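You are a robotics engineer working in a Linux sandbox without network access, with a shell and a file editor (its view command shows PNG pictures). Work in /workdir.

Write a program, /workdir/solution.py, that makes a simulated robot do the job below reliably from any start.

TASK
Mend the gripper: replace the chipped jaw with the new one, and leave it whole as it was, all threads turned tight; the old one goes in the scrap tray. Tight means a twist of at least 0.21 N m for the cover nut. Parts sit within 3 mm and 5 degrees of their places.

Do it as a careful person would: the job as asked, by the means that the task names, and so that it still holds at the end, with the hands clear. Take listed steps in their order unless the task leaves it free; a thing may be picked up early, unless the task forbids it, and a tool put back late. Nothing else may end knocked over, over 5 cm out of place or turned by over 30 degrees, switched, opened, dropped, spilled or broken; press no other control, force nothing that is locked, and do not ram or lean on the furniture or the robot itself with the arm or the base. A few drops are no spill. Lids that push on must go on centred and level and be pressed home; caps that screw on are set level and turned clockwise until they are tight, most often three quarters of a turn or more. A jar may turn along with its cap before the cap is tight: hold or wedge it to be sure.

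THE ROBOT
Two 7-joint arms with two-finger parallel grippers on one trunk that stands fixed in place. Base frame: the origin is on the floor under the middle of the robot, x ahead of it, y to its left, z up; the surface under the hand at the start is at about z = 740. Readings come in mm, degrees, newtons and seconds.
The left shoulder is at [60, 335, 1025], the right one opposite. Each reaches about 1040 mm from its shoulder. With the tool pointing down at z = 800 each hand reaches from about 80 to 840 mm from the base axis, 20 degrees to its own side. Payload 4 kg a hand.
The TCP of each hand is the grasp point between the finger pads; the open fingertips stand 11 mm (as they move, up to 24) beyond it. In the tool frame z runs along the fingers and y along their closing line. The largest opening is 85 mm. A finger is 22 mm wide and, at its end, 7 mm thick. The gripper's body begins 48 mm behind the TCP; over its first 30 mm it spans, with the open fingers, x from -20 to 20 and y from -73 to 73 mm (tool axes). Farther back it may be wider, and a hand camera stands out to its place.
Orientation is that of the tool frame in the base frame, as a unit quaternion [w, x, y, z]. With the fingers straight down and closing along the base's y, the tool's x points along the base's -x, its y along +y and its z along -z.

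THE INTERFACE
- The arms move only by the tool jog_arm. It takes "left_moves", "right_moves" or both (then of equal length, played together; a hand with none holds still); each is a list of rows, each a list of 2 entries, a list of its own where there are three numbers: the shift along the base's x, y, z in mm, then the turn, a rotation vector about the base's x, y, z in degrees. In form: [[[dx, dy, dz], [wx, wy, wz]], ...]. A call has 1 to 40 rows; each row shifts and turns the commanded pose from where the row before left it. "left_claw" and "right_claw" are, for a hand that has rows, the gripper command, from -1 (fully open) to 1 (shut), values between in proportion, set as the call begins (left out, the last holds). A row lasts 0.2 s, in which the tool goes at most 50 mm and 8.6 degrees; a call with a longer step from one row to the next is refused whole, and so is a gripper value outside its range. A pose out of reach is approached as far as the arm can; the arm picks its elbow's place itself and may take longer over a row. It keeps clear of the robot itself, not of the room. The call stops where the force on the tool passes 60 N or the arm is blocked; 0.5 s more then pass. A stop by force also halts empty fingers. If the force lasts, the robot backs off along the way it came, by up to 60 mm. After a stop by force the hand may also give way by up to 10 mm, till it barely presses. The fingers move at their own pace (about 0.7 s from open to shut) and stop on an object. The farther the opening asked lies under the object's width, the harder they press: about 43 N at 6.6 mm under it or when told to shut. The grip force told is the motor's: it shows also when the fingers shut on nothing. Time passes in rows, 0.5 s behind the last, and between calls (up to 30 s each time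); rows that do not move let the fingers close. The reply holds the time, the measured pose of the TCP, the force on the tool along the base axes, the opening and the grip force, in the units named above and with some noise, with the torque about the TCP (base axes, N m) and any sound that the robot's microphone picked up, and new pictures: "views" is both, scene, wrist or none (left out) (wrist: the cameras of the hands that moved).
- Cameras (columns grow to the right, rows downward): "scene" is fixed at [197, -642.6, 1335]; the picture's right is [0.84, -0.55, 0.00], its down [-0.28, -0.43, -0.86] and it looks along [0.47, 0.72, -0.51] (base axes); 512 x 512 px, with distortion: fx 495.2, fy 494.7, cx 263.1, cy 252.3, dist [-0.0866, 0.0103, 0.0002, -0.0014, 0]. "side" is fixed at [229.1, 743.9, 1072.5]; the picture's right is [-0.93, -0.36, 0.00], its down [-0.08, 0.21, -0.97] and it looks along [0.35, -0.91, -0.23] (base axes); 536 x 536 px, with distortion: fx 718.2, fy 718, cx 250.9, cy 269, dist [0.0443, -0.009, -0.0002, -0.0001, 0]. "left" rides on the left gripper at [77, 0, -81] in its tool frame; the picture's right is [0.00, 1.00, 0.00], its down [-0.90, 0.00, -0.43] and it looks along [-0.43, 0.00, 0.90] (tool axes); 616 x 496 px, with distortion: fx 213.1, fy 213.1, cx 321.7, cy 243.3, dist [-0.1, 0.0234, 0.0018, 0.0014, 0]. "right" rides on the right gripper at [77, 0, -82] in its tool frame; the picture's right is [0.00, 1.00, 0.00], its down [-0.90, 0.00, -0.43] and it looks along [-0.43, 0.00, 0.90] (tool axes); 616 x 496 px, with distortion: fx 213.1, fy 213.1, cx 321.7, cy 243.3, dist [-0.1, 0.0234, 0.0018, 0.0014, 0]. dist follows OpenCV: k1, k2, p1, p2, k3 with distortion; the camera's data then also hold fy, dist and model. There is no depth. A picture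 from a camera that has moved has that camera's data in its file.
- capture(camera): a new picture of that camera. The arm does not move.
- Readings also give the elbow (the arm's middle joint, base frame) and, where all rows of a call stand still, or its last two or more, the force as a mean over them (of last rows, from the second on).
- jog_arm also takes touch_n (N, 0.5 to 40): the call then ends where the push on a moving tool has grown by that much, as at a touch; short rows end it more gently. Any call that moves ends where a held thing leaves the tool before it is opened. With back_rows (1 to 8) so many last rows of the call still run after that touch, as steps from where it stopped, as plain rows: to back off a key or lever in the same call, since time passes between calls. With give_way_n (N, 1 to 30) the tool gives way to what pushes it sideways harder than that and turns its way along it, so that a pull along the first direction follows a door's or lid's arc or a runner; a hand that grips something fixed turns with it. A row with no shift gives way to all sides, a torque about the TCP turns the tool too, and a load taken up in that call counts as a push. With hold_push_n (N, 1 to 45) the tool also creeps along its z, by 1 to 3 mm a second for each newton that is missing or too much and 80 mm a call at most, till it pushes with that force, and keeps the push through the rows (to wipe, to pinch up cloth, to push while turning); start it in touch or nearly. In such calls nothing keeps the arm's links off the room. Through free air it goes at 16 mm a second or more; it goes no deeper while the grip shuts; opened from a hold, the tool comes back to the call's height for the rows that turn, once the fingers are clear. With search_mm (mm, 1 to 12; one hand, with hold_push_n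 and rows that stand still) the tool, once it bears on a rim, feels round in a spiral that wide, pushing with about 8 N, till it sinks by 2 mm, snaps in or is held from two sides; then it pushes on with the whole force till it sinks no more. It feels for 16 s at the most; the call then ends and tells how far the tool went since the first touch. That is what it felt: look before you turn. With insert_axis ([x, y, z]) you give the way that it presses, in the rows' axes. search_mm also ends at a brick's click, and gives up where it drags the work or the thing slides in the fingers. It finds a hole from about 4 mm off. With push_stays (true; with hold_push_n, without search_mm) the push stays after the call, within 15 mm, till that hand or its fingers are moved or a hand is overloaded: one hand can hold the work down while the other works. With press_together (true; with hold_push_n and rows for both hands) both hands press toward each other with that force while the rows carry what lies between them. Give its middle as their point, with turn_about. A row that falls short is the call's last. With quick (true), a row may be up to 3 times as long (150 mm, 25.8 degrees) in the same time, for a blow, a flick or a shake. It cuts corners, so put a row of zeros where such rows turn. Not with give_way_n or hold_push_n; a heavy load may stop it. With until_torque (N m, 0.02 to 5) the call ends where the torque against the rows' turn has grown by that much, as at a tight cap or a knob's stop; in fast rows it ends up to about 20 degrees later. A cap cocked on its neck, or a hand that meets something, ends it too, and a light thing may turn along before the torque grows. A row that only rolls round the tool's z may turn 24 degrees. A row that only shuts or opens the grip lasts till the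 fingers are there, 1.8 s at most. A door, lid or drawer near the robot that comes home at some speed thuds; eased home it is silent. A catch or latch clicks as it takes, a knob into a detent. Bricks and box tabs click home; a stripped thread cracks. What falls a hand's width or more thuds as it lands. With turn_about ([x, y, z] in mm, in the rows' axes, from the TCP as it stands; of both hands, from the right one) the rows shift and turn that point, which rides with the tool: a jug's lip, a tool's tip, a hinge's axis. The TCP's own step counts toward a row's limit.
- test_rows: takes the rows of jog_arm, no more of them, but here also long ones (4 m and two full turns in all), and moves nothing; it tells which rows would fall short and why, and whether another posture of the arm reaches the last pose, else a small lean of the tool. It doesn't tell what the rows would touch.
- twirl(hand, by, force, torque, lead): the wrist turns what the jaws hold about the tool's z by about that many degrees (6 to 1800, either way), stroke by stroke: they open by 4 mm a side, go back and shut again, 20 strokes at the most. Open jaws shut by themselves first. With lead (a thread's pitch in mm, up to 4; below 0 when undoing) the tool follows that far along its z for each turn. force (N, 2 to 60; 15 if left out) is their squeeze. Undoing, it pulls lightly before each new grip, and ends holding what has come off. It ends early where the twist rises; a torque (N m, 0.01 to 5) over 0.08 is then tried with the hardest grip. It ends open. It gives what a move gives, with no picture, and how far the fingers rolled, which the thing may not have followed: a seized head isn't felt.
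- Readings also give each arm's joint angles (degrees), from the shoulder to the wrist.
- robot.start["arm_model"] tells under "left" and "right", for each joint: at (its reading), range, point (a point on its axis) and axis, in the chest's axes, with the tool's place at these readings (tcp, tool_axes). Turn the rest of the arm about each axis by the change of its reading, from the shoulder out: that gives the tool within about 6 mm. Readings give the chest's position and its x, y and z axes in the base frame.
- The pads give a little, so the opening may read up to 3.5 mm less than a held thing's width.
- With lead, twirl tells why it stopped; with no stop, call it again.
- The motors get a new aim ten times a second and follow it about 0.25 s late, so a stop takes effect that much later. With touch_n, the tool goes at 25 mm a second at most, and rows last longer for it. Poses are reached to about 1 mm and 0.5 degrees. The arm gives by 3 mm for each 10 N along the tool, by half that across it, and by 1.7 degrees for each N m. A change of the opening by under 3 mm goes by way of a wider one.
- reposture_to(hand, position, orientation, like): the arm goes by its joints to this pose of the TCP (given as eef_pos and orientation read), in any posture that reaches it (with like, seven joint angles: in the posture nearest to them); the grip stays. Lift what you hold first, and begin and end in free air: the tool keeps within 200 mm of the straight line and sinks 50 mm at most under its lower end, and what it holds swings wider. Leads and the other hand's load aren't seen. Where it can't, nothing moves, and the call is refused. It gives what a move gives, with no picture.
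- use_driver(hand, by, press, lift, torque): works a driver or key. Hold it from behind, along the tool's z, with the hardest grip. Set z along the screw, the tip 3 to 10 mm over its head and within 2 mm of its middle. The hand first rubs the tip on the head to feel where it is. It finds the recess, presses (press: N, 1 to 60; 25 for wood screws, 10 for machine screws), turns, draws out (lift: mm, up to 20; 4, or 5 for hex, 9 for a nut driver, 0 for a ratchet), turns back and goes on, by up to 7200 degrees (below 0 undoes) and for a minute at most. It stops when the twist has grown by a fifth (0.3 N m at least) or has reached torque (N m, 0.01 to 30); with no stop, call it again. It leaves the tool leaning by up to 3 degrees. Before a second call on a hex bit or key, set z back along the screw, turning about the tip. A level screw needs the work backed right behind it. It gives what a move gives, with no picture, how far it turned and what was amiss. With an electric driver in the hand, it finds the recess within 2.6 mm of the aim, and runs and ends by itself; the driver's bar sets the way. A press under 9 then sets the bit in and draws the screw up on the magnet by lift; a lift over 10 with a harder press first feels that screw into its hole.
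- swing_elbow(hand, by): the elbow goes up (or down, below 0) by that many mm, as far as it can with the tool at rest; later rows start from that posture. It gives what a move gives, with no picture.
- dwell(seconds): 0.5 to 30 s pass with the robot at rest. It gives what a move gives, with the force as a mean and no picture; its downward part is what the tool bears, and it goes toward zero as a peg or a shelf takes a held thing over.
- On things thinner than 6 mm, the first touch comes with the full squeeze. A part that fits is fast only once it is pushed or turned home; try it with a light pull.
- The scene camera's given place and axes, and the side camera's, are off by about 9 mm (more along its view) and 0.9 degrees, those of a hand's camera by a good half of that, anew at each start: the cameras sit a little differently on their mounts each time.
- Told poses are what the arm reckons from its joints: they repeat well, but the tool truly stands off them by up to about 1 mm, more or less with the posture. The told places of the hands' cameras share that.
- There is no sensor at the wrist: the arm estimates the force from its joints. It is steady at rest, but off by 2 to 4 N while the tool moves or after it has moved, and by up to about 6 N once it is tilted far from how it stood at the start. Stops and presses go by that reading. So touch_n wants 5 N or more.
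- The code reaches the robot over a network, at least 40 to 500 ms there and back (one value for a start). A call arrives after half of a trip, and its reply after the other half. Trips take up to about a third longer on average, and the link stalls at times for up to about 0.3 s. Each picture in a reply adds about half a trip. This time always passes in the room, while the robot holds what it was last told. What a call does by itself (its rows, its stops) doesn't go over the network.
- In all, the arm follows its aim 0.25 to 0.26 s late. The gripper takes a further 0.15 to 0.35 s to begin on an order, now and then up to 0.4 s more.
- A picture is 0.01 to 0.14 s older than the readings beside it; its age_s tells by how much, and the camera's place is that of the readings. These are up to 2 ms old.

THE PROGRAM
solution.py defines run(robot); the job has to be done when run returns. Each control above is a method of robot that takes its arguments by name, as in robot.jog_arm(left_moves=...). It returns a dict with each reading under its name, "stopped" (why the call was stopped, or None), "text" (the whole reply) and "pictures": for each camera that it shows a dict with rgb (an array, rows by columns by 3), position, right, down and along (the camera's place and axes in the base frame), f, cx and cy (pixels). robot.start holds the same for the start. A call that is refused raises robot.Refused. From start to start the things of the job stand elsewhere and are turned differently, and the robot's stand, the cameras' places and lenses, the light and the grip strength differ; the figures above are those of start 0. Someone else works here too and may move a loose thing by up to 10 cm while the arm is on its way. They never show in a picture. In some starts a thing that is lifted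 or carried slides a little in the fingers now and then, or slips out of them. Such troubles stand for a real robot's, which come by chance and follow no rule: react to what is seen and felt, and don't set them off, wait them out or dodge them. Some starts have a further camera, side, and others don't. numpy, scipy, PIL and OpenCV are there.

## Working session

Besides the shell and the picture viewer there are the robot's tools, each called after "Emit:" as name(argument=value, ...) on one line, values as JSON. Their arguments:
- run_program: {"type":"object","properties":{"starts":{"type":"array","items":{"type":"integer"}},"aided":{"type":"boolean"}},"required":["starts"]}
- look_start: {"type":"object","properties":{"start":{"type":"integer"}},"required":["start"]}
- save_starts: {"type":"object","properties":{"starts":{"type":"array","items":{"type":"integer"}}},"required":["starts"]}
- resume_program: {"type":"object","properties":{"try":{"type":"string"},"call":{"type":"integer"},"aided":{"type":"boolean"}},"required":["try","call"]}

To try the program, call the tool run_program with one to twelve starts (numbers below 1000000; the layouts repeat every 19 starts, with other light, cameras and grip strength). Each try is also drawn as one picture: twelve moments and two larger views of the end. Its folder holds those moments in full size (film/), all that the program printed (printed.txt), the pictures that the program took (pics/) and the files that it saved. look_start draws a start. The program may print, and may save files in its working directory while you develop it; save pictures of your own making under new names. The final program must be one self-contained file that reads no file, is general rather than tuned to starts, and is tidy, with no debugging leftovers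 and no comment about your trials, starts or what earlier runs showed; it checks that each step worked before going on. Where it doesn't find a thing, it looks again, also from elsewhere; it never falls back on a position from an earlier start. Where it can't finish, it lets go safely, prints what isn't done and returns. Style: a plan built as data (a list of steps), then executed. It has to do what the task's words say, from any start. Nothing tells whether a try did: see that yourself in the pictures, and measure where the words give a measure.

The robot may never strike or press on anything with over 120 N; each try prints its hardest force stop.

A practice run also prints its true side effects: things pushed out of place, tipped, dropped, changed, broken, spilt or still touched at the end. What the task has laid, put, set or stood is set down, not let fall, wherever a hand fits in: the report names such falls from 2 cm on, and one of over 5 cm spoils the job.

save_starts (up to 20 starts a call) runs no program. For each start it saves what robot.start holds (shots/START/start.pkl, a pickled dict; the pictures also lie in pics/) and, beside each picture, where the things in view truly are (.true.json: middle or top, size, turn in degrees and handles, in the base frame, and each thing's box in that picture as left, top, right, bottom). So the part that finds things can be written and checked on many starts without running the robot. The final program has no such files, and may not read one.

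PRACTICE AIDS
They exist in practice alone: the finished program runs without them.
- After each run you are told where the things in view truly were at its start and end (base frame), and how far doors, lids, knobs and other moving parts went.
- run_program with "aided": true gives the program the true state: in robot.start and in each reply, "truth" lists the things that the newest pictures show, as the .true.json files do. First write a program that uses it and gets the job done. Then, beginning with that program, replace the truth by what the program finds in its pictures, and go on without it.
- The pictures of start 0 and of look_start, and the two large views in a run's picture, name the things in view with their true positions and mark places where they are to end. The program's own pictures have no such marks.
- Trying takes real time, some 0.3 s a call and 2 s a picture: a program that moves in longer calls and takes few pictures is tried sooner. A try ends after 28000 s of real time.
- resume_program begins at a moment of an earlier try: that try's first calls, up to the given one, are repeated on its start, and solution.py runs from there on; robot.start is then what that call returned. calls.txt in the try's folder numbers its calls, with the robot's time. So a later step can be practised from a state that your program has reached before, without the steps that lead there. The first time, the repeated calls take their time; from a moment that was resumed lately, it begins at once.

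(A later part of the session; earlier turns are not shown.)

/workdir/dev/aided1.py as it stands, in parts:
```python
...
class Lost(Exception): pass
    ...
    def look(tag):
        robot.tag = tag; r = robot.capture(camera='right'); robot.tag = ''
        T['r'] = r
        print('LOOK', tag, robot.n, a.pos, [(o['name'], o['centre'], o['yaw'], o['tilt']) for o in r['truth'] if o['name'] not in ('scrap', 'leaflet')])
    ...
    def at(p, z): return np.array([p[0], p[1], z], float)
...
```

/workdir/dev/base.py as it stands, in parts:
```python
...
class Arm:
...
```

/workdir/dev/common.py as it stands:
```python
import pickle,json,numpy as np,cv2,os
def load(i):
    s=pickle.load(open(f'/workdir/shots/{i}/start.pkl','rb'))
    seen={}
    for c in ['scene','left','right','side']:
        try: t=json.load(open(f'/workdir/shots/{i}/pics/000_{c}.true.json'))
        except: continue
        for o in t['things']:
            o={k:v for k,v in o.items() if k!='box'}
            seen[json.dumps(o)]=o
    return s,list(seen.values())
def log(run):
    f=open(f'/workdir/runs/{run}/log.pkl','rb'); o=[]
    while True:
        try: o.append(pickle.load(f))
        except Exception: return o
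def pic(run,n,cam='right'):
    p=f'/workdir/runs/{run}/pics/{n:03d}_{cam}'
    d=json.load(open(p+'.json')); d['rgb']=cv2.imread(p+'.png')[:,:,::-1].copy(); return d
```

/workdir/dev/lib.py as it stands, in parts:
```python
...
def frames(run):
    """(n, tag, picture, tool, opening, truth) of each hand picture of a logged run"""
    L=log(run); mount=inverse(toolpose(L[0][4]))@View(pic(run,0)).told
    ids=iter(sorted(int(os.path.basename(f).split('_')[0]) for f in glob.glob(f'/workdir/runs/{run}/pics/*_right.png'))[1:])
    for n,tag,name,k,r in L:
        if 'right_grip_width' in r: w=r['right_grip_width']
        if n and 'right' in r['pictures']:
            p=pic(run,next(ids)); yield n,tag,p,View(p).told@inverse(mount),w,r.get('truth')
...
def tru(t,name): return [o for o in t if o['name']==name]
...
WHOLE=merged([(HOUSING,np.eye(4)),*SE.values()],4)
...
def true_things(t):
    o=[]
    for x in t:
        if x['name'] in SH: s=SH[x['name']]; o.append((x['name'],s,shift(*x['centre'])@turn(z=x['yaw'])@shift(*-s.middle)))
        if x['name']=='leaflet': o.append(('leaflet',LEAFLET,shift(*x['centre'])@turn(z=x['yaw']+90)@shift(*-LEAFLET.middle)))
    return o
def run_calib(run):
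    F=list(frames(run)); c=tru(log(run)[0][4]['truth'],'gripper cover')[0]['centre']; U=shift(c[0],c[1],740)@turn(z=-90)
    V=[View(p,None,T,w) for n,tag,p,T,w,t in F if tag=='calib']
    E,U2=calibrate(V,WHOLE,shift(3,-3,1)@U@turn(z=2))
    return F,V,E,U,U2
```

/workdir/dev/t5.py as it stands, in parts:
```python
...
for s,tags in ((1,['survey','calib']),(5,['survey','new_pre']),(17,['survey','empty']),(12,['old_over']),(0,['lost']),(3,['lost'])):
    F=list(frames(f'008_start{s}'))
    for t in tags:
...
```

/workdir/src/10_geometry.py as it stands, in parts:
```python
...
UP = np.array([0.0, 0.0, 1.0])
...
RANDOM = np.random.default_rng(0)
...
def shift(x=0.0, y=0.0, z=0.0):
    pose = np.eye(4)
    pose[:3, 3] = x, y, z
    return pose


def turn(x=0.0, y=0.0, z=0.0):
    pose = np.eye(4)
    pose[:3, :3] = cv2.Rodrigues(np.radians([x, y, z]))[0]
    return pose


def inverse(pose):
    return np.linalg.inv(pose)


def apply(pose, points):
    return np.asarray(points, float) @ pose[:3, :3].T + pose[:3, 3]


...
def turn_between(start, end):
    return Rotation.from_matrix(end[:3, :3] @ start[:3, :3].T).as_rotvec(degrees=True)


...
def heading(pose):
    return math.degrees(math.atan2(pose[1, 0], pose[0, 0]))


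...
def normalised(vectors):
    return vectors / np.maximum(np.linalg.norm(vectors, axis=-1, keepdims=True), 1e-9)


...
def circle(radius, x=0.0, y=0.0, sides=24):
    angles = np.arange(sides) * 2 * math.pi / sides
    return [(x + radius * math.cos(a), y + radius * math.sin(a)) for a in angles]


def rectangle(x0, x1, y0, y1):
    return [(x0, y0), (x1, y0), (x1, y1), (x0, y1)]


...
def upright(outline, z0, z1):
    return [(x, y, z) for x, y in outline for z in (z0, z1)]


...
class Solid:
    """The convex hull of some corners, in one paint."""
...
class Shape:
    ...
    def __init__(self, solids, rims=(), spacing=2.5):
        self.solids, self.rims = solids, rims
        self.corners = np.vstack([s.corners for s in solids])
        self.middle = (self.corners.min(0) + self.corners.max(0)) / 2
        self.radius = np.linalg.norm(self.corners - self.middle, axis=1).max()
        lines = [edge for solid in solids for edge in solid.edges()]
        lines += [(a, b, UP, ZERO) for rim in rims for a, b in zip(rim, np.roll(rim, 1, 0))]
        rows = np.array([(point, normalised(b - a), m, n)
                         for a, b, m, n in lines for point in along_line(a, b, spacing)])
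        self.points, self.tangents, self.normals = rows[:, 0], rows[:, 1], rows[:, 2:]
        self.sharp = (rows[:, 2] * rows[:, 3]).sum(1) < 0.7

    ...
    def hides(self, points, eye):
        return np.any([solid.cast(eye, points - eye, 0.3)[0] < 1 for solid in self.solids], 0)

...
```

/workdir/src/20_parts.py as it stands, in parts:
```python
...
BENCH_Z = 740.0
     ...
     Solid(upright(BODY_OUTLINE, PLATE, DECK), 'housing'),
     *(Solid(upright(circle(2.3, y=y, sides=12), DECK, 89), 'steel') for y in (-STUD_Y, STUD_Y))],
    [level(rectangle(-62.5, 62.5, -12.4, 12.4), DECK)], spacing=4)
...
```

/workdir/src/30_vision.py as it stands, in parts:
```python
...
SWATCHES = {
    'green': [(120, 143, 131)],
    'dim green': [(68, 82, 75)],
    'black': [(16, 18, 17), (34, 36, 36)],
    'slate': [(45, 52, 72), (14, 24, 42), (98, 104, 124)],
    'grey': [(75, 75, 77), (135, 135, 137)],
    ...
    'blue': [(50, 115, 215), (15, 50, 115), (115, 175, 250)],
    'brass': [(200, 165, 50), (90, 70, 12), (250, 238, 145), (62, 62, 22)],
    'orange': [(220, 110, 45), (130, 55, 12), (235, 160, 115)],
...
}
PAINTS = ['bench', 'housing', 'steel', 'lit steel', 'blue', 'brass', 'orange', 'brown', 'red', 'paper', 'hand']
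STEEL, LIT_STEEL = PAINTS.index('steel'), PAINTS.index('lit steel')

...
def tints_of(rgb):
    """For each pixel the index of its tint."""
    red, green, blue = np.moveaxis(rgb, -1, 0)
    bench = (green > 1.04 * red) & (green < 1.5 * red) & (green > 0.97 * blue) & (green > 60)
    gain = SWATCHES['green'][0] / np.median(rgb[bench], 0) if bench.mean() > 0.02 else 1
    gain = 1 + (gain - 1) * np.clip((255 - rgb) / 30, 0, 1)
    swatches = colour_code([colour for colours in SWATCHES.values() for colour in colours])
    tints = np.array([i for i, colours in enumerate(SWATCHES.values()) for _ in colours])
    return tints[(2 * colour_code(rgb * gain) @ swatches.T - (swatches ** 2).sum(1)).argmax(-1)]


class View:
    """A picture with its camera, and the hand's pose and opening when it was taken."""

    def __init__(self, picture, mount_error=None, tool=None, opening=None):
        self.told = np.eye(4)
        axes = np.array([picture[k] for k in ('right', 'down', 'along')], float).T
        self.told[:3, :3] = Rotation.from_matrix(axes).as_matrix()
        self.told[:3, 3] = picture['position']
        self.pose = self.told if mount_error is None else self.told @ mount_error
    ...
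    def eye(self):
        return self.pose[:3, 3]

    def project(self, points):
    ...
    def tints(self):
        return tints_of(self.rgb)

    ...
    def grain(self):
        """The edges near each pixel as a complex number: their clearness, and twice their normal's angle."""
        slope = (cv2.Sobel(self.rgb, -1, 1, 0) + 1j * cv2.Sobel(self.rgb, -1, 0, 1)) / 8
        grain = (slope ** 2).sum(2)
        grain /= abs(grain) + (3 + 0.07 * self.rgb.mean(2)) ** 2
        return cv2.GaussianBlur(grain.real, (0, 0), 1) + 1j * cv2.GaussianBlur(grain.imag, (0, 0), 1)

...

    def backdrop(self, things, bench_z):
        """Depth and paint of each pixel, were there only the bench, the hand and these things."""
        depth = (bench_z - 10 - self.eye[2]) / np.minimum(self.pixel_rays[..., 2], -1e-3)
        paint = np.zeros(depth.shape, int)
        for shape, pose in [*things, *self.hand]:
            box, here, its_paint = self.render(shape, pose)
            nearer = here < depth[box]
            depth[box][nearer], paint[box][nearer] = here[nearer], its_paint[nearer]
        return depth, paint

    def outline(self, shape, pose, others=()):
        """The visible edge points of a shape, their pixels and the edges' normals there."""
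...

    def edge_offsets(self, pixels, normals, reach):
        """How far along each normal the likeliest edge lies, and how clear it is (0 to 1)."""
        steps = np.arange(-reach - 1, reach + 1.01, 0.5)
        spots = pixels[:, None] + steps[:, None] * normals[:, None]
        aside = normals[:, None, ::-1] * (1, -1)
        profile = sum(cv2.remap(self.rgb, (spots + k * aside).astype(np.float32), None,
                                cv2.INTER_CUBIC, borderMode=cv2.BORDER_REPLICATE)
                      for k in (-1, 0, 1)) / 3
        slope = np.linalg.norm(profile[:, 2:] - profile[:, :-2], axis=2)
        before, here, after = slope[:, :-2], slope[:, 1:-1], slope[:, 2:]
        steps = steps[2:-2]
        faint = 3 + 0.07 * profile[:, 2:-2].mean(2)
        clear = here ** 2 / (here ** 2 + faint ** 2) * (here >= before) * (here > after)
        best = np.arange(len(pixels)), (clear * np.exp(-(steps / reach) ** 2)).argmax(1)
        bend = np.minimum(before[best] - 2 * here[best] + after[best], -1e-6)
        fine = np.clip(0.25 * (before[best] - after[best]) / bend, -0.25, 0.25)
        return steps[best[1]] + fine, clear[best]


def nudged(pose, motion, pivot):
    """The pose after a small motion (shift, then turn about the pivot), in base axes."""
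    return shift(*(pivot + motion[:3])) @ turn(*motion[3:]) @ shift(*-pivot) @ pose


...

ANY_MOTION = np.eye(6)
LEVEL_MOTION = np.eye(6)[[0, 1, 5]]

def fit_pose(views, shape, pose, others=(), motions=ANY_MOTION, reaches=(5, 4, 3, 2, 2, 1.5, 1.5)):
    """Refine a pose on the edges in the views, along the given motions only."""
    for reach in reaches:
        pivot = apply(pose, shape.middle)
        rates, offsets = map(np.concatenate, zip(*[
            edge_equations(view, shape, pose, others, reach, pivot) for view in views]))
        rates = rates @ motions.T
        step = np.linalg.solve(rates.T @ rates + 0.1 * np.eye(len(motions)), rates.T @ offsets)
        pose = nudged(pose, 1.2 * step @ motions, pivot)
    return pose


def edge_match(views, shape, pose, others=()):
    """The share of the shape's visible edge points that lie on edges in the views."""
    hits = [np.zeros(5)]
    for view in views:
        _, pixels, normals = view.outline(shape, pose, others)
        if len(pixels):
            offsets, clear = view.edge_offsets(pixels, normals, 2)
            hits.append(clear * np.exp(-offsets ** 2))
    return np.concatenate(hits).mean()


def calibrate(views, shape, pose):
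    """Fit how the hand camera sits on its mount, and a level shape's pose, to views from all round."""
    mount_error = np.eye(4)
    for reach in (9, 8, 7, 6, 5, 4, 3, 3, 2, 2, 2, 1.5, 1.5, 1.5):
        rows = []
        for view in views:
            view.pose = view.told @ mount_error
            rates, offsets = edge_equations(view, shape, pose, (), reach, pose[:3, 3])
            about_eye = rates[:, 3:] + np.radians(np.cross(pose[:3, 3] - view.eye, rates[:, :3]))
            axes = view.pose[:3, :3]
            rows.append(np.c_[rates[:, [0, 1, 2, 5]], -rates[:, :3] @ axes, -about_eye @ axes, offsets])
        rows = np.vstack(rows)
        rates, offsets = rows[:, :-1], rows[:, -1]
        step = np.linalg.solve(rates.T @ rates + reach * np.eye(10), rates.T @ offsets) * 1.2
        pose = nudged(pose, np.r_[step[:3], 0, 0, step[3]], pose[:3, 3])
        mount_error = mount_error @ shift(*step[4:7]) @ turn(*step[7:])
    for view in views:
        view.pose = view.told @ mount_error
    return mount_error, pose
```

View /workdir/my/b.png

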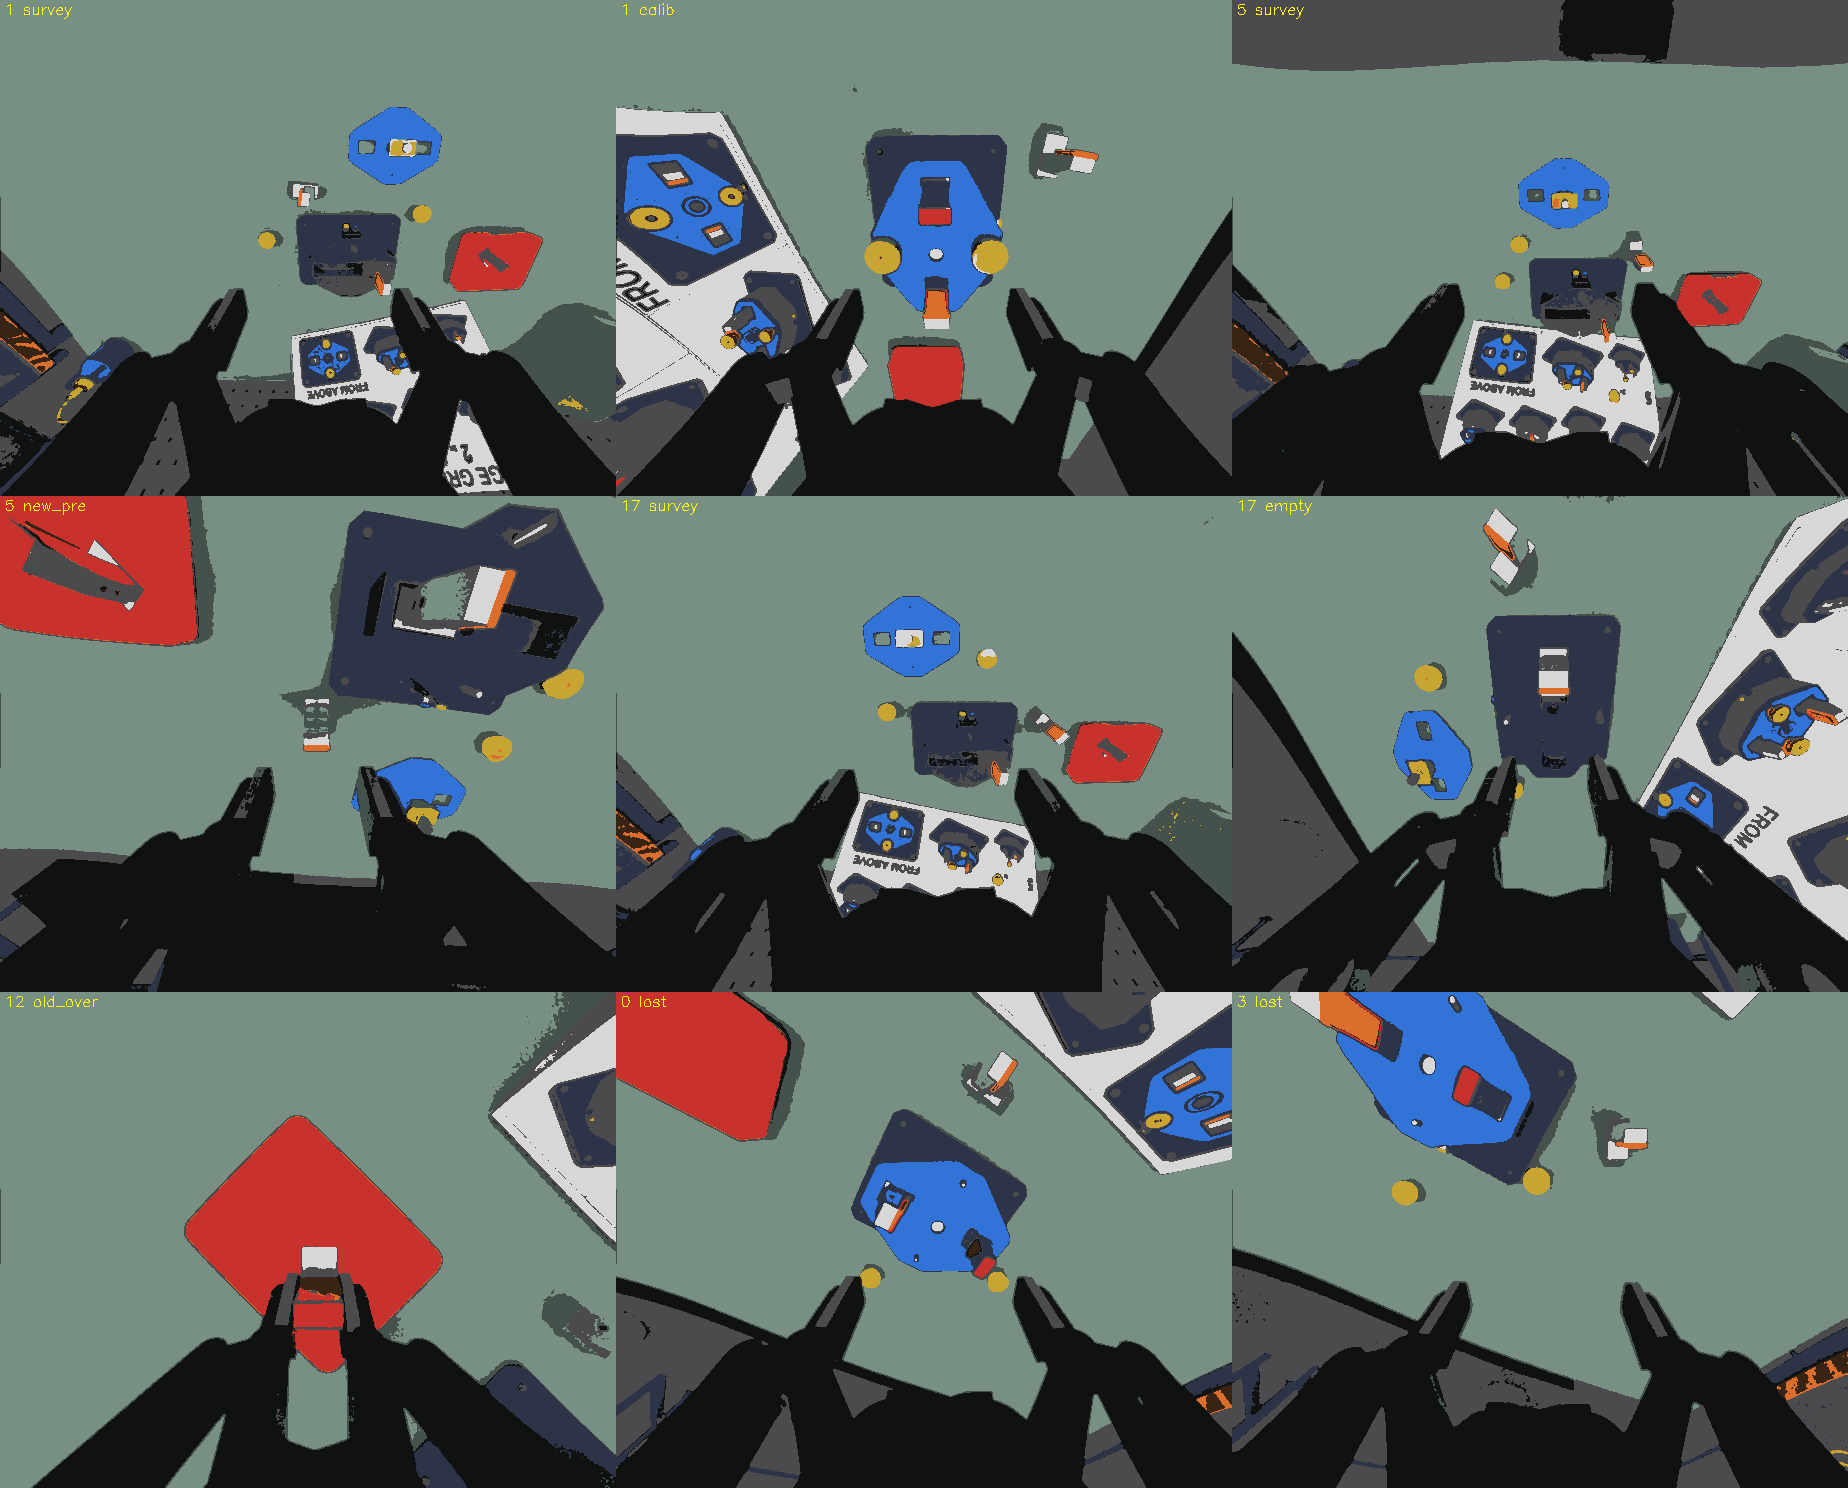

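```bash
cd /workdir; python - <<'E'
s=open('src/30_vision.py').read()
s=s.replace("(250, 238, 145), (62, 62, 22)]","(250, 235, 130), (252, 252, 180), (62, 62, 22)]")
s=s.replace("np.clip((255 - rgb) / 30, 0, 1)","np.clip((255 - rgb.max(2, keepdims=True)) / 30, 0, 1)")
s=s[:s.index('def calibrate')]
open('dev/joint.py','w').write(open('src/30_vision.py').read()[open('src/30_vision.py').read().index('def calibrate'):].replace('def calibrate(views, shape, pose)','def joint(views, shape, pose, mount_error)').replace('    mount_error = np.eye(4)\n','').replace('(9, 8, 7, 6, 5, 4, 3, 3,','('))
open('src/30_vision.py','w').write(s)
s=open('src/20_parts.py').read()
s=s.replace("""     *(Solid(upright(circle(2.3""","""     Solid(upright(rectangle(-12, 12, -76, -57.9), 22, 31), 'fittings'),
     *(Solid(upright(circle(2.3""")
open('src/20_parts.py','w').write(s)
s=open('src/30_vision.py').read()
s=s.replace("""PAINTS = ['bench', 'housing', 'steel', 'lit steel', 'blue', 'brass', 'orange', 'brown', 'red', 'paper', 'hand']
""","""# In per cent, the tints that each paint shows. Steel mirrors what is round it, or the lights.
LOOKS = {
    'bench': {'green': 85, 'dim green': 12},
    'housing': {'slate': 75, 'black': 10, 'grey': 10, 'dim green': 1, 'blue': 1},
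    'fittings': {'slate': 40, 'black': 10, 'grey': 10, 'dim green': 10, 'blue': 10, 'brass': 15, 'white': 3},
    'steel': {'green': 20, 'dim green': 25, 'slate': 20, 'grey': 20, 'white': 2, 'blue': 5, 'red': 8},
    'lit steel': {'grey': 45, 'white': 40, 'slate': 5, 'green': 3, 'dim green': 3},
    'blue': {'blue': 88, 'slate': 4, 'green': 4, 'dim green': 2},
    'brass': {'brass': 85, 'white': 5, 'dim green': 5},
    'orange': {'orange': 80, 'white': 6, 'grey': 6, 'brown': 4, 'red': 3},
    'brown': {'brown': 70, 'black': 10, 'grey': 5, 'slate': 5, 'orange': 3, 'red': 3},
    'red': {'red': 95},
    'paper': {'white': 45, 'grey': 20, 'slate': 20, 'blue': 8, 'brass': 3, 'black': 2, 'orange': 1},
    'hand': {'black': 80, 'grey': 10, 'green': 5},
}
PAINTS = list(LOOKS)
LIKELIHOOD = np.log([[look.get(tint, 0.5) for tint in SWATCHES] for look in LOOKS.values()])
""")
open('src/30_vision.py','w').write(s)
E
cat > src/40_search.py <<'E'
# ---------------------------------------------------------------- finding things

DIRECTIONS = normalised(RANDOM.normal(size=(300, 3)))
Sketch = namedtuple('Sketch', 'points normals paints area tangents length in_view')


@functools.cache
def sketch_of(shape):
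    """A few points on a shape's faces, then on its sharp edges, and which of them show from each direction."""
    area = sum(solid.hull.area for solid in shape.solids) / 300
    patches = [(point, normal, PAINTS.index(solid.paint)) for solid in shape.solids
               for point, normal in zip(*solid.patches(area)) if shape.distance(point + normal) > 0]
    points, normals, paints = map(np.array, zip(*patches))
    sharp = np.flatnonzero(shape.sharp)
    edges = sharp[::math.ceil(len(sharp) / 200)]
    points = np.vstack([points, shape.points[edges]])
    in_view = np.array([~shape.hides(points, shape.middle + (shape.radius + 180) * d) for d in DIRECTIONS])
    return Sketch(points, normals, paints, area, shape.tangents[edges],
                  shape.spacing * len(sharp) / len(edges), in_view)


class Evidence:
    """What a view shows beyond the bench, the hand and the things whose places are known."""

    def __init__(self, view, others):
        self.view = view
        self.depth, paint = view.backdrop(others)
        self.known = LIKELIHOOD[paint, view.tints]

    def pixels_of(self, points):
        """The points' pixel indices, and the pixels to a mm there: 0 where they don't show."""
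        pixels = self.view.project(points)
        inside = self.view.inside(pixels)
        pixels = np.where(inside[..., None], pixels + 0.5, 0).astype(int)
        index = pixels[..., 1], pixels[..., 0]
        distance = np.linalg.norm(points - self.view.eye, axis=-1)
        return index, inside * (distance < self.depth[index] + 4) * self.view.focal[0] / distance

    def votes(self, paints, points, size):
        """How well a patch of these paints, so many mm wide, would suit each point; and if it shows."""
        index, scale = self.pixels_of(points)
        best = LIKELIHOOD[[PAINTS.index(paint) for paint in paints]].max(0)
        gain = np.maximum(best[self.view.tints] - self.known - 1, 0)
        return cv2.GaussianBlur(gain, (0, 0), 0.3 * size)[index] * (scale > 0), scale > 0

    def scores(self, shape, poses):
        """How much better the view is explained with the shape in each of many poses."""
        sketch, view = sketch_of(shape), self.view
        count = len(sketch.paints)
        turns, places = poses[:, :3, :3], poses[:, :3, 3]
        eyes = np.einsum('nj,njk->nk', view.eye - places, turns)
        index, scale = self.pixels_of(sketch.points @ turns.transpose(0, 2, 1) + places[:, None])
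        scale *= sketch.in_view[((eyes - shape.middle) @ DIRECTIONS.T).argmax(1)]
        sights = normalised(eyes[:, None] - sketch.points)
        facing = np.maximum((sights[:, :count] * sketch.normals).sum(2), 0)
        faces, edges = tuple(i[:, :count] for i in index), tuple(i[:, count:] for i in index)
        gain = LIKELIHOOD[sketch.paints, view.tints[faces]] - self.known[faces]
        picture_axes = (view.pose[:3, 0] + 1j * view.pose[:3, 1]) @ turns
        normals = np.einsum('nmj,nj->nm', np.cross(sights[:, count:], sketch.tangents), picture_axes)
        agreement = (view.grain[edges] * normals.conj() ** 2).real / (abs(normals) + 1e-6)
        return (sketch.area * (gain * facing * scale[:, :count] ** 2).sum(1)
                + EDGE_WEIGHT * sketch.length * (agreement * scale[:, count:]).sum(1))


EDGE_WEIGHT = 12


def climb(evidence, shape, poses, level_only, spread, rounds=12, trials=1500):
    """Better the poses by ever smaller random steps, dropping the worst as they go; best first."""
    def scored(candidates):
        corners = shape.corners[::1 + len(shape.corners) // 60]
        sunk = BENCH_Z - 3 - (candidates[:, 2, :3] @ corners.T).min(1) - candidates[:, 2, 3]
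        candidates[:, 2, 3] += np.maximum(sunk, 0)
        return np.concatenate([sum(e.scores(shape, candidates[i:i + 100]) for e in evidence)
                               for i in range(0, len(candidates), 100)])

    scores = scored(poses)
    for size, keep in zip(np.geomspace(spread, 0.7, rounds), np.geomspace(trials / 5, 10, rounds)):
        best = np.argsort(-scores)[:round(keep)]
        poses, scores = poses[best], scores[best]
        tried = np.repeat(poses, max(5, round(0.5 * trials / keep)), 0)
        steps = RANDOM.normal(size=(len(tried), 6)) * RANDOM.uniform(0.2, 1, (len(tried), 1)) * size
        middles = tried[:, :3, :3] @ shape.middle + tried[:, :3, 3] + steps[:, :3]
        turns = Rotation.from_rotvec(steps[:, 3:] / shape.radius * (UP if level_only else 1))
        tried[:, :3, :3] = turns.as_matrix() @ tried[:, :3, :3]
        tried[:, :3, 3] = middles - tried[:, :3, :3] @ shape.middle
        new_scores = scored(tried).reshape(len(poses), -1)
        better = new_scores.max(1) > scores
        poses[better] = tried.reshape(len(poses), -1, 4, 4)[better, new_scores.argmax(1)[better]]
        scores = np.maximum(scores, new_scores.max(1))
    return poses[np.argsort(-scores)]


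def search_pose(evidence, shape, spot, others, level_only=False):
    """The pose, with its middle near a spot, in which a shape explains the views best."""
    count = 600 if level_only else 4000
    turns = Rotation.from_rotvec(np.outer(RANDOM.uniform(0, 2 * math.pi, count), UP)).as_matrix()
    if not level_only:
        turns[400:] = Rotation.from_quat(RANDOM.normal(size=(count - 400, 4))).as_matrix()
    poses = np.tile(np.eye(4), (count, 1, 1))
    poses[:, :3, :3] = turns
    poses[:, :3, 3] = spot + RANDOM.normal(size=(count, 3)) * shape.radius / 5 - turns @ shape.middle
    poses = climb(evidence, shape, poses, level_only, shape.radius / 4, trials=400 if level_only else 1500)
    views = [e.view for e in evidence]
    poses = np.array([fit_pose(views, shape, pose, others, UPRIGHT_MOTION if level_only else ANY_MOTION)
                      for pose in poses[:6]])
    return poses[sum(e.scores(shape, poses) for e in evidence).argmax()]


def calibrate(views, shape, pose):
    """Fit how the hand camera sits on its mount, and a level shape's pose, to views from all round."""
    seen = []
    for view in views:
        rough = climb([Evidence(view, ())], shape, pose[None].copy(), True, 10, trials=150)[0]
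        fitted = fit_pose([view], shape, rough)
        points, pixels, _ = view.outline(shape, fitted)
        seen.append((view, apply(inverse(fitted), points), pixels))

    def poses_for(x):
        return shift(*x[:3]) @ turn(*x[3:6]), pose @ shift(*x[6:9]) @ turn(z=x[9])

    def misfit(x):
        mount_error, where = poses_for(x)
        for view in views:
            view.pose = view.told @ mount_error
        return np.concatenate([view.project(apply(where, points)) - pixels for view, points, pixels in seen]).ravel()

    return poses_for(least_squares(misfit, np.zeros(10), loss='soft_l1').x)


E
python - <<'E'
s=open('/workdir/src/30_vision.py').read()
s=s.replace("def backdrop(self, things, bench_z):","def backdrop(self, things):").replace("(bench_z - 10 -","(BENCH_Z - 25 -")
s=s.replace("LEVEL_MOTION =","UPRIGHT_MOTION = np.eye(6)[[0, 1, 2, 5]]\nLEVEL_MOTION =")
open('/workdir/src/30_vision.py','w').write(s)
s=open('/workdir/src/10_geometry.py').read()
s=s.replace("self.solids, self.rims = solids, rims","self.solids, self.rims, self.spacing = solids, rims, spacing")
open('/workdir/src/10_geometry.py','w').write(s)
E
cd dev; cat > t6.py <<'E'
from lib import *
import time
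exec(open('joint.py').read())
C={}
for s in (0,1,3,5,7,8,12,17):
    t0=time.time(); F,V,E,U,U2=run_calib(f'008_start{s}')
    print(s,E[:3,3],turn_between(np.eye(4),E),(U2-U)[:3,3],round(heading(U2),2),round(edge_match(V,WHOLE,U2),3),round(time.time()-t0,1))
    E,U2=joint(V,WHOLE,U2,E)
    print(' ',E[:3,3],turn_between(np.eye(4),E),(U2-U)[:3,3],round(heading(U2),2),round(edge_match(V,WHOLE,U2),3),round(time.time()-t0,1))
    C[s]=E,U2
pickle.dump(C,open('calib.pkl','wb'))
E
python t6.py
```

```text
0 [-0.81  0.16 -0.74] [ 0.42  0.15 -0.27] [-0.14  0.26 -1.46] -89.85 0.687 3.3
  [-0.74  0.34 -1.01] [ 0.43  0.14 -0.25] [-0.14  0.26 -1.11] -89.87 0.689 3.7
1 [ 1.81 -2.03 -6.24] [0.35 0.07 0.35] [ 0.47 -0.27  0.54] -90.18 0.676 4.7
  [ 1.7  -2.47 -6.31] [0.3  0.18 0.28] [0.44 0.08 0.14] -89.97 0.724 5.1
3 [ 4.37 -1.79 -1.56] [ 0.45  0.09 -0.12] [-1.28  0.48 -0.04] -89.9 0.612 3.0
  [ 4.23 -1.66 -1.92] [ 0.45  0.12 -0.22] [-1.35  0.48  0.3 ] -89.76 0.614 3.4
5 [ 3.28  3.06 11.51] [-0.34  0.19  0.6 ] [-0.5  -0.44  0.25] -89.81 0.642 3.9
  [ 3.59  2.61 12.58] [-0.34  0.07  0.56] [-0.53 -0.2   0.04] -90.13 0.709 4.2
7 [ 0.43 -2.94 10.27] [ 0.1   0.2  -0.75] [0.44 0.22 0.42] -89.62 0.602 5.2
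  [ 0.7  -3.62 11.98] [ 0.05  0.09 -0.8 ] [ 0.56  0.27 -0.05] -89.71 0.682 5.8
8 [-2.39 -2.24  2.17] [-0.39 -0.19  0.52] [ 1.68 -0.26  0.67] -90.09 0.664 3.8
  [-1.87 -2.36  2.  ] [-0.45 -0.35  0.88] [ 1.76 -0.27  0.94] -90.5 0.667 4.1
12 [ 2.48 -3.89 10.04] [-0.11 -0.16  0.29] [ 0.38 -0.61 -0.49] -90.36 0.66 5.3
  [ 2.31 -4.16  9.79] [-0.23 -0.13  0.24] [ 0.43 -0.61 -0.19] -90.35 0.665 6.0
17 [0.51 6.84 9.44] [-0.14  0.4  -0.13] [ 0.35 -1.31 -5.02] -88.96 0.49 5.5
  [0.03 8.7  5.43] [-0.33  0.46  0.24] [ 0.21 -0.89 -1.3 ] -89.88 0.687 6.1
```

```bash
cd /workdir; python - <<'E'
s=open('src/40_search.py').read()
s=s[:s.index('def calibrate')]+'''def calibrate(views, shape, pose):
    """Fit how the hand camera sits on its mount, and a level shape's pose, to views from all round."""
    def poses_for(x):
        mount_error = shift(*x[:3]) @ turn(*x[3:6])
        for view in views:
            view.pose = view.told @ mount_error
        return mount_error, pose @ shift(*x[6:9]) @ turn(z=x[9])

    def misfit(x):
        where = poses_for(x)[1]
        return np.concatenate([
            (((view.project(apply(where @ inverse(start), m.points)) - m.pixels) * m.normals).sum(1) - m.offsets)
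            * m.weights for view, start, m in zip(views, starts, matches)])

    unknowns = np.zeros(10)
    starts = [climb([Evidence(view, ())], shape, np.array([pose]), True, 10, trials=150)[0] for view in views]
    for reach in (4, 6, 5, 5, 4, 4, 3, 3, 2, 2, 2, 1.5, 1.5):
        matches = [view.match_edges(shape, start, (), reach) for view, start in zip(views, starts)]
        unknowns = least_squares(misfit, unknowns).x
        starts = [poses_for(unknowns)[1]] * len(views)
    return poses_for(unknowns)


'''
open('src/40_search.py','w').write(s)
s=open('src/30_vision.py').read()
a=s.index("    def edge_offsets"); b=s.index("ANY_MOTION =")
s=s[:a]+'''    def match_edges(self, shape, pose, others, reach):
        """For a shape's visible edge points: how far off the likeliest edge lies, within so many pixels."""
        points, pixels, normals = self.outline(shape, pose, others)
        if not len(points):
            return Match(points, pixels, normals, *np.zeros((3, 0)))
        steps = np.arange(-reach - 1, reach + 1.01, 0.5)
        spots = pixels[:, None] + steps[:, None] * normals[:, None]
        aside = normals[:, None, ::-1] * (1, -1)
        profile = sum(cv2.remap(self.rgb, (spots + k * aside).astype(np.float32), None,
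                                cv2.INTER_CUBIC, borderMode=cv2.BORDER_REPLICATE)
                      for k in (-1, 0, 1)) / 3
        slope = np.linalg.norm(profile[:, 2:] - profile[:, :-2], axis=2)
        before, here, after = slope[:, :-2], slope[:, 1:-1], slope[:, 2:]
        steps = steps[2:-2]
        clear = here ** 2 / (here ** 2 + faint(profile[:, 2:-2]) ** 2) * (here >= before) * (here > after)
        best = np.arange(len(pixels)), (clear * np.exp(-(steps / reach) ** 2)).argmax(1)
        bend = np.minimum(before[best] - 2 * here[best] + after[best], -1e-6)
        offsets = steps[best[1]] + np.clip(0.25 * (before[best] - after[best]) / bend, -0.25, 0.25)
        weights = clear[best] / (1 + (offsets / (0.45 * reach)) ** 2)
        return Match(points, pixels, normals, offsets, clear[best], weights)


def faint(rgb):
    """The slope, in levels to a pixel, of an edge that barely shows among these colours."""
    return 3 + 0.07 * rgb.mean(-1)


def edge_equations(view, match, pivot):
    """Weighted linear equations in the small shift and turn that lay matched points on their edges."""
    rates = np.stack([((view.project(match.points + 0.1 * axis) - match.pixels) * match.normals).sum(1) / 0.1
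                      for axis in np.eye(3)], 1)
    rates = np.c_[rates, np.radians(np.cross(match.points - pivot, rates))]
    return rates * match.weights[:, None], match.offsets * match.weights


'''+s[b:]
s=s.replace("edge_equations(view, shape, pose, others, reach, pivot) for view in views]))","edge_equations(view, view.match_edges(shape, pose, others, reach), pivot) for view in views]))")
s=s.replace("""rates.T @ offsets)
        pose = nudged(pose, 1.2 * step @ motions, pivot)""","""1.2 * rates.T @ offsets) @ motions
        pose = shift(*(pivot + step[:3])) @ turn(*step[3:]) @ shift(*-pivot) @ pose""")
a=s.index("    hits = [np.zeros(5)]")
s=s[:a]+'''    matches = [view.match_edges(shape, pose, others, 2) for view in views]
    return sum(m.clear @ np.exp(-m.offsets ** 2) for m in matches) / (5 + sum(len(m.clear) for m in matches))


'''
s=s.replace("(3 + 0.07 * self.rgb.mean(2)) ** 2","faint(self.rgb) ** 2")
s=s.replace("class View:","Match = namedtuple('Match', 'points pixels normals offsets clear weights')\n\n\nclass View:")
open('src/30_vision.py','w').write(s)
E
cd dev; cat > t6.py <<'E'
from lib import *
import time
C={}
for s in (0,1,3,5,7,8,12,17):
  for k in range(2):
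    t0=time.time(); F,V,E,U,U2=run_calib(f'008_start{s}')
    print(s,E[:3,3],turn_between(np.eye(4),E),(U2-U)[:3,3],round(heading(U2),2),round(edge_match(V,WHOLE,U2),3),round(time.time()-t0,1))
    C[s]=E,U2
pickle.dump(C,open('calib.pkl','wb'))
E
python t6.py
cat > t3.py <<'E'
from lib import *
C=pickle.load(open('calib.pkl','rb'))
N=np.zeros((len(PAINTS),len(SWATCHES)))
for s in (0,1,3,5,7,8,12,17):
    E,U=C[s]
    for n,tag,p,T,w,t in list(frames(f'008_start{s}'))[s%2::2]:
        if tag=='lost': continue
        v=View(p,E,T,w); th=[(a,b) for _,a,b in true_things(t)]+[(HOUSING,U)]
        d,pt=v.backdrop(th); pt=pt.astype(np.uint8); k=np.ones((3,3),np.uint8)
        ok=cv2.erode(pt,k)==cv2.dilate(pt,k)
        P=v.eye+v.pixel_rays*d[...,None]; ok&=(pt>0)|((P[...,0]>330)&(P[...,0]<720)&(np.linalg.norm(P[...,:2]-U[:2,3],axis=-1)<230))
        np.add.at(N,(pt[ok],v.tints[ok]),d[ok]**2)
print(list(SWATCHES))
np.set_printoptions(precision=1)
for n,r in zip(PAINTS,N): print(n.ljust(10),100*r/r.sum())
E
python t3.py
```

```text
0 [-0.74  0.31 -1.01] [ 0.43  0.14 -0.24] [-0.14  0.27 -1.13] -89.88 0.69 4.7
0 [-0.74  0.31 -1.01] [ 0.43  0.14 -0.24] [-0.14  0.27 -1.13] -89.88 0.69 9.7
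1 [ 1.75 -2.55 -6.3 ] [0.29 0.17 0.3 ] [0.43 0.09 0.07] -90.0 0.724 4.5
1 [ 1.75 -2.55 -6.3 ] [0.29 0.17 0.3 ] [0.43 0.09 0.07] -90.0 0.724 5.5
3 [ 4.25 -1.68 -1.94] [ 0.44  0.12 -0.21] [-1.36  0.49  0.29] -89.78 0.612 4.1
3 [ 4.25 -1.68 -1.94] [ 0.44  0.12 -0.21] [-1.36  0.49  0.29] -89.78 0.613 4.4
5 [ 3.61  2.55 12.59] [-0.35  0.07  0.57] [-0.52 -0.17 -0.03] -90.16 0.71 4.4
5 [ 3.61  2.55 12.58] [-0.35  0.07  0.57] [-0.52 -0.18 -0.02] -90.16 0.71 3.7
7 [ 0.7  -3.67 12.  ] [ 0.04  0.09 -0.79] [ 0.56  0.27 -0.11] -89.73 0.682 4.7
7 [ 0.71 -3.67 12.  ] [ 0.04  0.09 -0.79] [ 0.56  0.27 -0.1 ] -89.73 0.682 5.5
8 [-1.87 -2.37  1.93] [-0.45 -0.35  0.89] [ 1.76 -0.26  0.99] -90.5 0.667 6.0
8 [-1.87 -2.37  1.93] [-0.45 -0.35  0.89] [ 1.76 -0.26  0.98] -90.5 0.667 4.9
12 [ 2.32 -4.17  9.78] [-0.23 -0.13  0.24] [ 0.43 -0.61 -0.2 ] -90.35 0.665 4.3
12 [ 2.32 -4.17  9.78] [-0.23 -0.13  0.24] [ 0.43 -0.61 -0.2 ] -90.35 0.665 4.1
17 [0.06 9.02 4.98] [-0.3   0.45  0.28] [ 0.18 -0.9  -0.89] -89.93 0.689 5.3
17 [0.06 9.05 4.94] [-0.29  0.45  0.28] [ 0.18 -0.89 -0.85] -89.94 0.69 5.2
['green', 'dim green', 'black', 'slate', 'grey', 'white', 'blue', 'brass', 'orange', 'brown', 'red']
bench      [97.5  2.1  0.3  0.1  0.1  0.   0.   0.   0.   0.   0. ]
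housing    [ 0.   0.9  8.5 82.3  7.5  0.2  0.2  0.2  0.   0.   0. ]
fittings   [10.1  0.2  6.4 63.4  5.1  1.5  4.3  8.7  0.   0.4  0. ]
steel      [22.  23.1  0.9 17.7 27.5  0.8  1.8  0.7  0.2  0.5  4.7]
lit steel  [ 0.6  0.2  0.2  0.6 42.1 54.8  0.1  0.1  0.3  0.   1. ]
blue       [ 1.4  2.2  0.5  5.1  0.5  0.4 89.7  0.   0.   0.   0. ]
brass      [ 0.1  3.7  1.2  0.6  0.7  4.5  0.1 87.7  0.4  1.   0. ]
orange     [ 0.   0.   0.5  0.6  2.   0.7  0.1  0.  84.9  8.8  2.3]
brown      [ 0.3  0.7 10.3  4.1  8.9  0.   1.1  0.   0.3 73.7  0.6]
red        [ 0.3  0.7  0.8  0.   1.6  0.   0.   0.   0.3  0.7 95.6]
paper      [ 1.2  1.6  0.7 22.8 18.1 46.   7.1  1.7  0.5  0.3  0.1]
hand       [10.   2.8 71.9  2.  10.9  1.5  0.4  0.1  0.1  0.2  0.1]
```

```bash
cd /workdir
cd dev; python - <<'E'
from lib import *
for i in range(19):
    s,t=load(i)
    u=tru(t,'gripper cover')[0]['centre']; l=tru(t,'leaflet')[0]; j=tru(t,'new jaw')[0]['centre']
    L=shift(*l['centre'])@turn(z=l['yaw']+90)@shift(*-LEAFLET.middle)
    print(i,s['right_orientation'],s['right_eef_pos'],s['left_eef_pos'],s['right_joint angles'][6],apply(inverse(L),u)[:2].round(),apply(inverse(L),j)[:2].round(), round(np.hypot(j[0]-60,j[1]+335)))
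m=s['arm_model']['right']
print(m if isinstance(m,dict) and 0 else [(j['range']) for j in m['joints']], s['chest position'])
for s in (1,5,7,8,12,17):
    e=np.array([r['right_elbow'] for *_,r in log(f'008_start{s}') if 'right_elbow' in r]); print(s,e.min(0),e.max(0))
E
cd ..; cat dev/base.py > solution.py; cat >> solution.py <<'E'
def run(robot):
    a = Arm(robot,'right')
    for rows in ([[[50,0,-100],[0,0,-90]]], [[[50,0,-100],[0,0,-90]],[[500,0,0],[0,0,0]]], [[[0,0,0],[0,0,90]]],[[[0,0,0],[0,0,-250]]]):
        r=robot.test_rows(right_moves=rows); print({k:v for k,v in r.items()})
E
```

```text
Traceback (most recent call last):
  File "<stdin>", line 4, in <module>
IndexError: list index out of range
```

Emit:
run_program(starts=[13])

```text
start 13: the program ran to its end; ended at 1 s after 4 calls; force stops 0; side effects: none; picture: runs/009_start13/film.png
truly, at the start (base frame, mm): gripper jaw middle [590.0, -15.0, 829.0], turned 90.0 degrees; new jaw middle [489.0, -208.0, 777.0], turned 10.0 degrees; drive wedge middle [590.0, -50.0, 802.0], turned -90.0 degrees; gripper cover middle [590.0, -50.0, 824.0], turned -90.0 degrees; cover nut middle [546.0, -50.0, 830.0], turned -90.0 degrees; cover nut middle [634.0, -50.0, 830.0], turned -90.0 degrees; chipped jaw middle [590.0, -85.0, 829.0], turned -90.0 degrees; scrap top [610.0, 250.0, 744.0], turned -90.0 degrees; scrap tray middle [610.0, 250.0, 757.0], turned -90.0 degrees; leaflet middle [838.0, -57.0, 873.0], turned -92.0 degrees
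truly, at the end (base frame, mm): gripper jaw middle [590.0, -15.0, 829.0], turned 90.0 degrees; new jaw middle [489.0, -208.0, 777.0], turned 10.0 degrees; drive wedge middle [590.0, -50.0, 802.0], turned -90.0 degrees; gripper cover middle [590.0, -50.0, 824.0], turned -90.0 degrees; cover nut middle [546.0, -50.0, 830.0], turned -90.0 degrees; cover nut middle [634.0, -50.0, 830.0], turned -90.0 degrees; chipped jaw middle [590.0, -85.0, 829.0], turned -90.0 degrees; scrap top [610.0, 250.0, 744.0], turned -90.0 degrees; scrap tray middle [610.0, 250.0, 757.0], turned -90.0 degrees; leaflet middle [838.0, -57.0, 873.0], turned -92.0 degrees
{'stopped': None, 'text': 'every row is in reach', 'every row is in reach': '', 'pictures': {}}
{'stopped': None, 'text': 'right hand would fall short: row 2 (row 2: joint 4 at its end (1 is at the shoulder); short by 304.0 mm and 0.0 degrees; no clear posture reaches the last pose from here)', 'right hand would fall short': 'row 2 (row 2: joint 4 at its end (1 is at the shoulder); short by 304.0 mm and 0.0 degrees; no clear posture reaches the last pose from here)', 'pictures': {}}
{'stopped': None, 'text': 'right hand would fall short: row 1 (row 1: joint 6, 7 at its end (1 is at the shoulder); short by 1.0 mm and 22.0 degrees; another posture of the arm reaches the last pose)', 'right hand would fall short': 'row 1 (row 1: joint 6, 7 at its end (1 is at the shoulder); short by 1.0 mm and 22.0 degrees; another posture of the arm reaches the last pose)', 'pictures': {}}
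{'stopped': None, 'text': 'every row is in reach', 'every row is in reach': '', 'pictures': {}}
```

```bash
cd /workdir
cd dev; python - <<'E'
from lib import *
for i in range(19):
    s,t=load(i)
    try:
        u=tru(t,'gripper cover')[0]['centre']; l=tru(t,'leaflet')[0]; j=(tru(t,'new jaw')or[{'centre':[0,0,0]}])[0]['centre']
    except IndexError: print(i,'?'); continue
    L=shift(*l['centre'])@turn(z=l['yaw']+90)@shift(*-LEAFLET.middle)
    print(i,s['right_orientation'],s['right_eef_pos'],s['left_eef_pos'],s['right_joint angles'][6],apply(inverse(L),u)[:2].round(),apply(inverse(L),j)[:2].round(), round(np.hypot(j[0]-60,j[1]+335)))
m=s['arm_model']['right']
print(m.keys(), [(j['range']) for j in m['joints']], s['chest position'])
for s in (1,5,7,8,12,17):
    e=np.array([r['right_elbow'] for *_,r in log(f'008_start{s}') if 'right_elbow' in r]); print(s,e.min(0),e.max(0))
E
```

```text
0 ?
1 ?
2 ?
3 ?
4 [0.0, 0.001, 1.0, 0.0] [500.0, -214.5, 1049.8] [427.0, 170.6, 1120.2] 144.5 [-165.   29.] [-236. -322.] 495
5 ?
6 ?
7 [0.001, 0.0, 1.0, 0.0] [499.3, -379.8, 1024.8] [538.3, 74.1, 1029.6] -153.0 [-161.  -56.] [-381. -151.] 320
8 ?
9 [0.002, 0.001, 1.0, 0.0] [452.9, -301.1, 1072.1] [452.2, 87.1, 1079.9] 141.5 [-135.   51.] [ -96. -190.] 568
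10 ?
11 ?
12 ?
13 [0.0, 0.0, 1.0, 0.0] [505.4, -199.3, 1032.0] [494.2, 226.4, 1033.6] 145.7 [-152.   -2.] [-247. -163.] 447
14 ?
15 ?
16 ?
17 [0.001, 0.002, 1.0, 0.0] [495.1, -225.9, 1045.5] [503.5, 204.6, 1024.2] 141.2 [-179.  -34.] [-260.   91.] 648
18 ?Traceback (most recent call last):
  File "<stdin>", line 10, in <module>
KeyError: 'joints'
```

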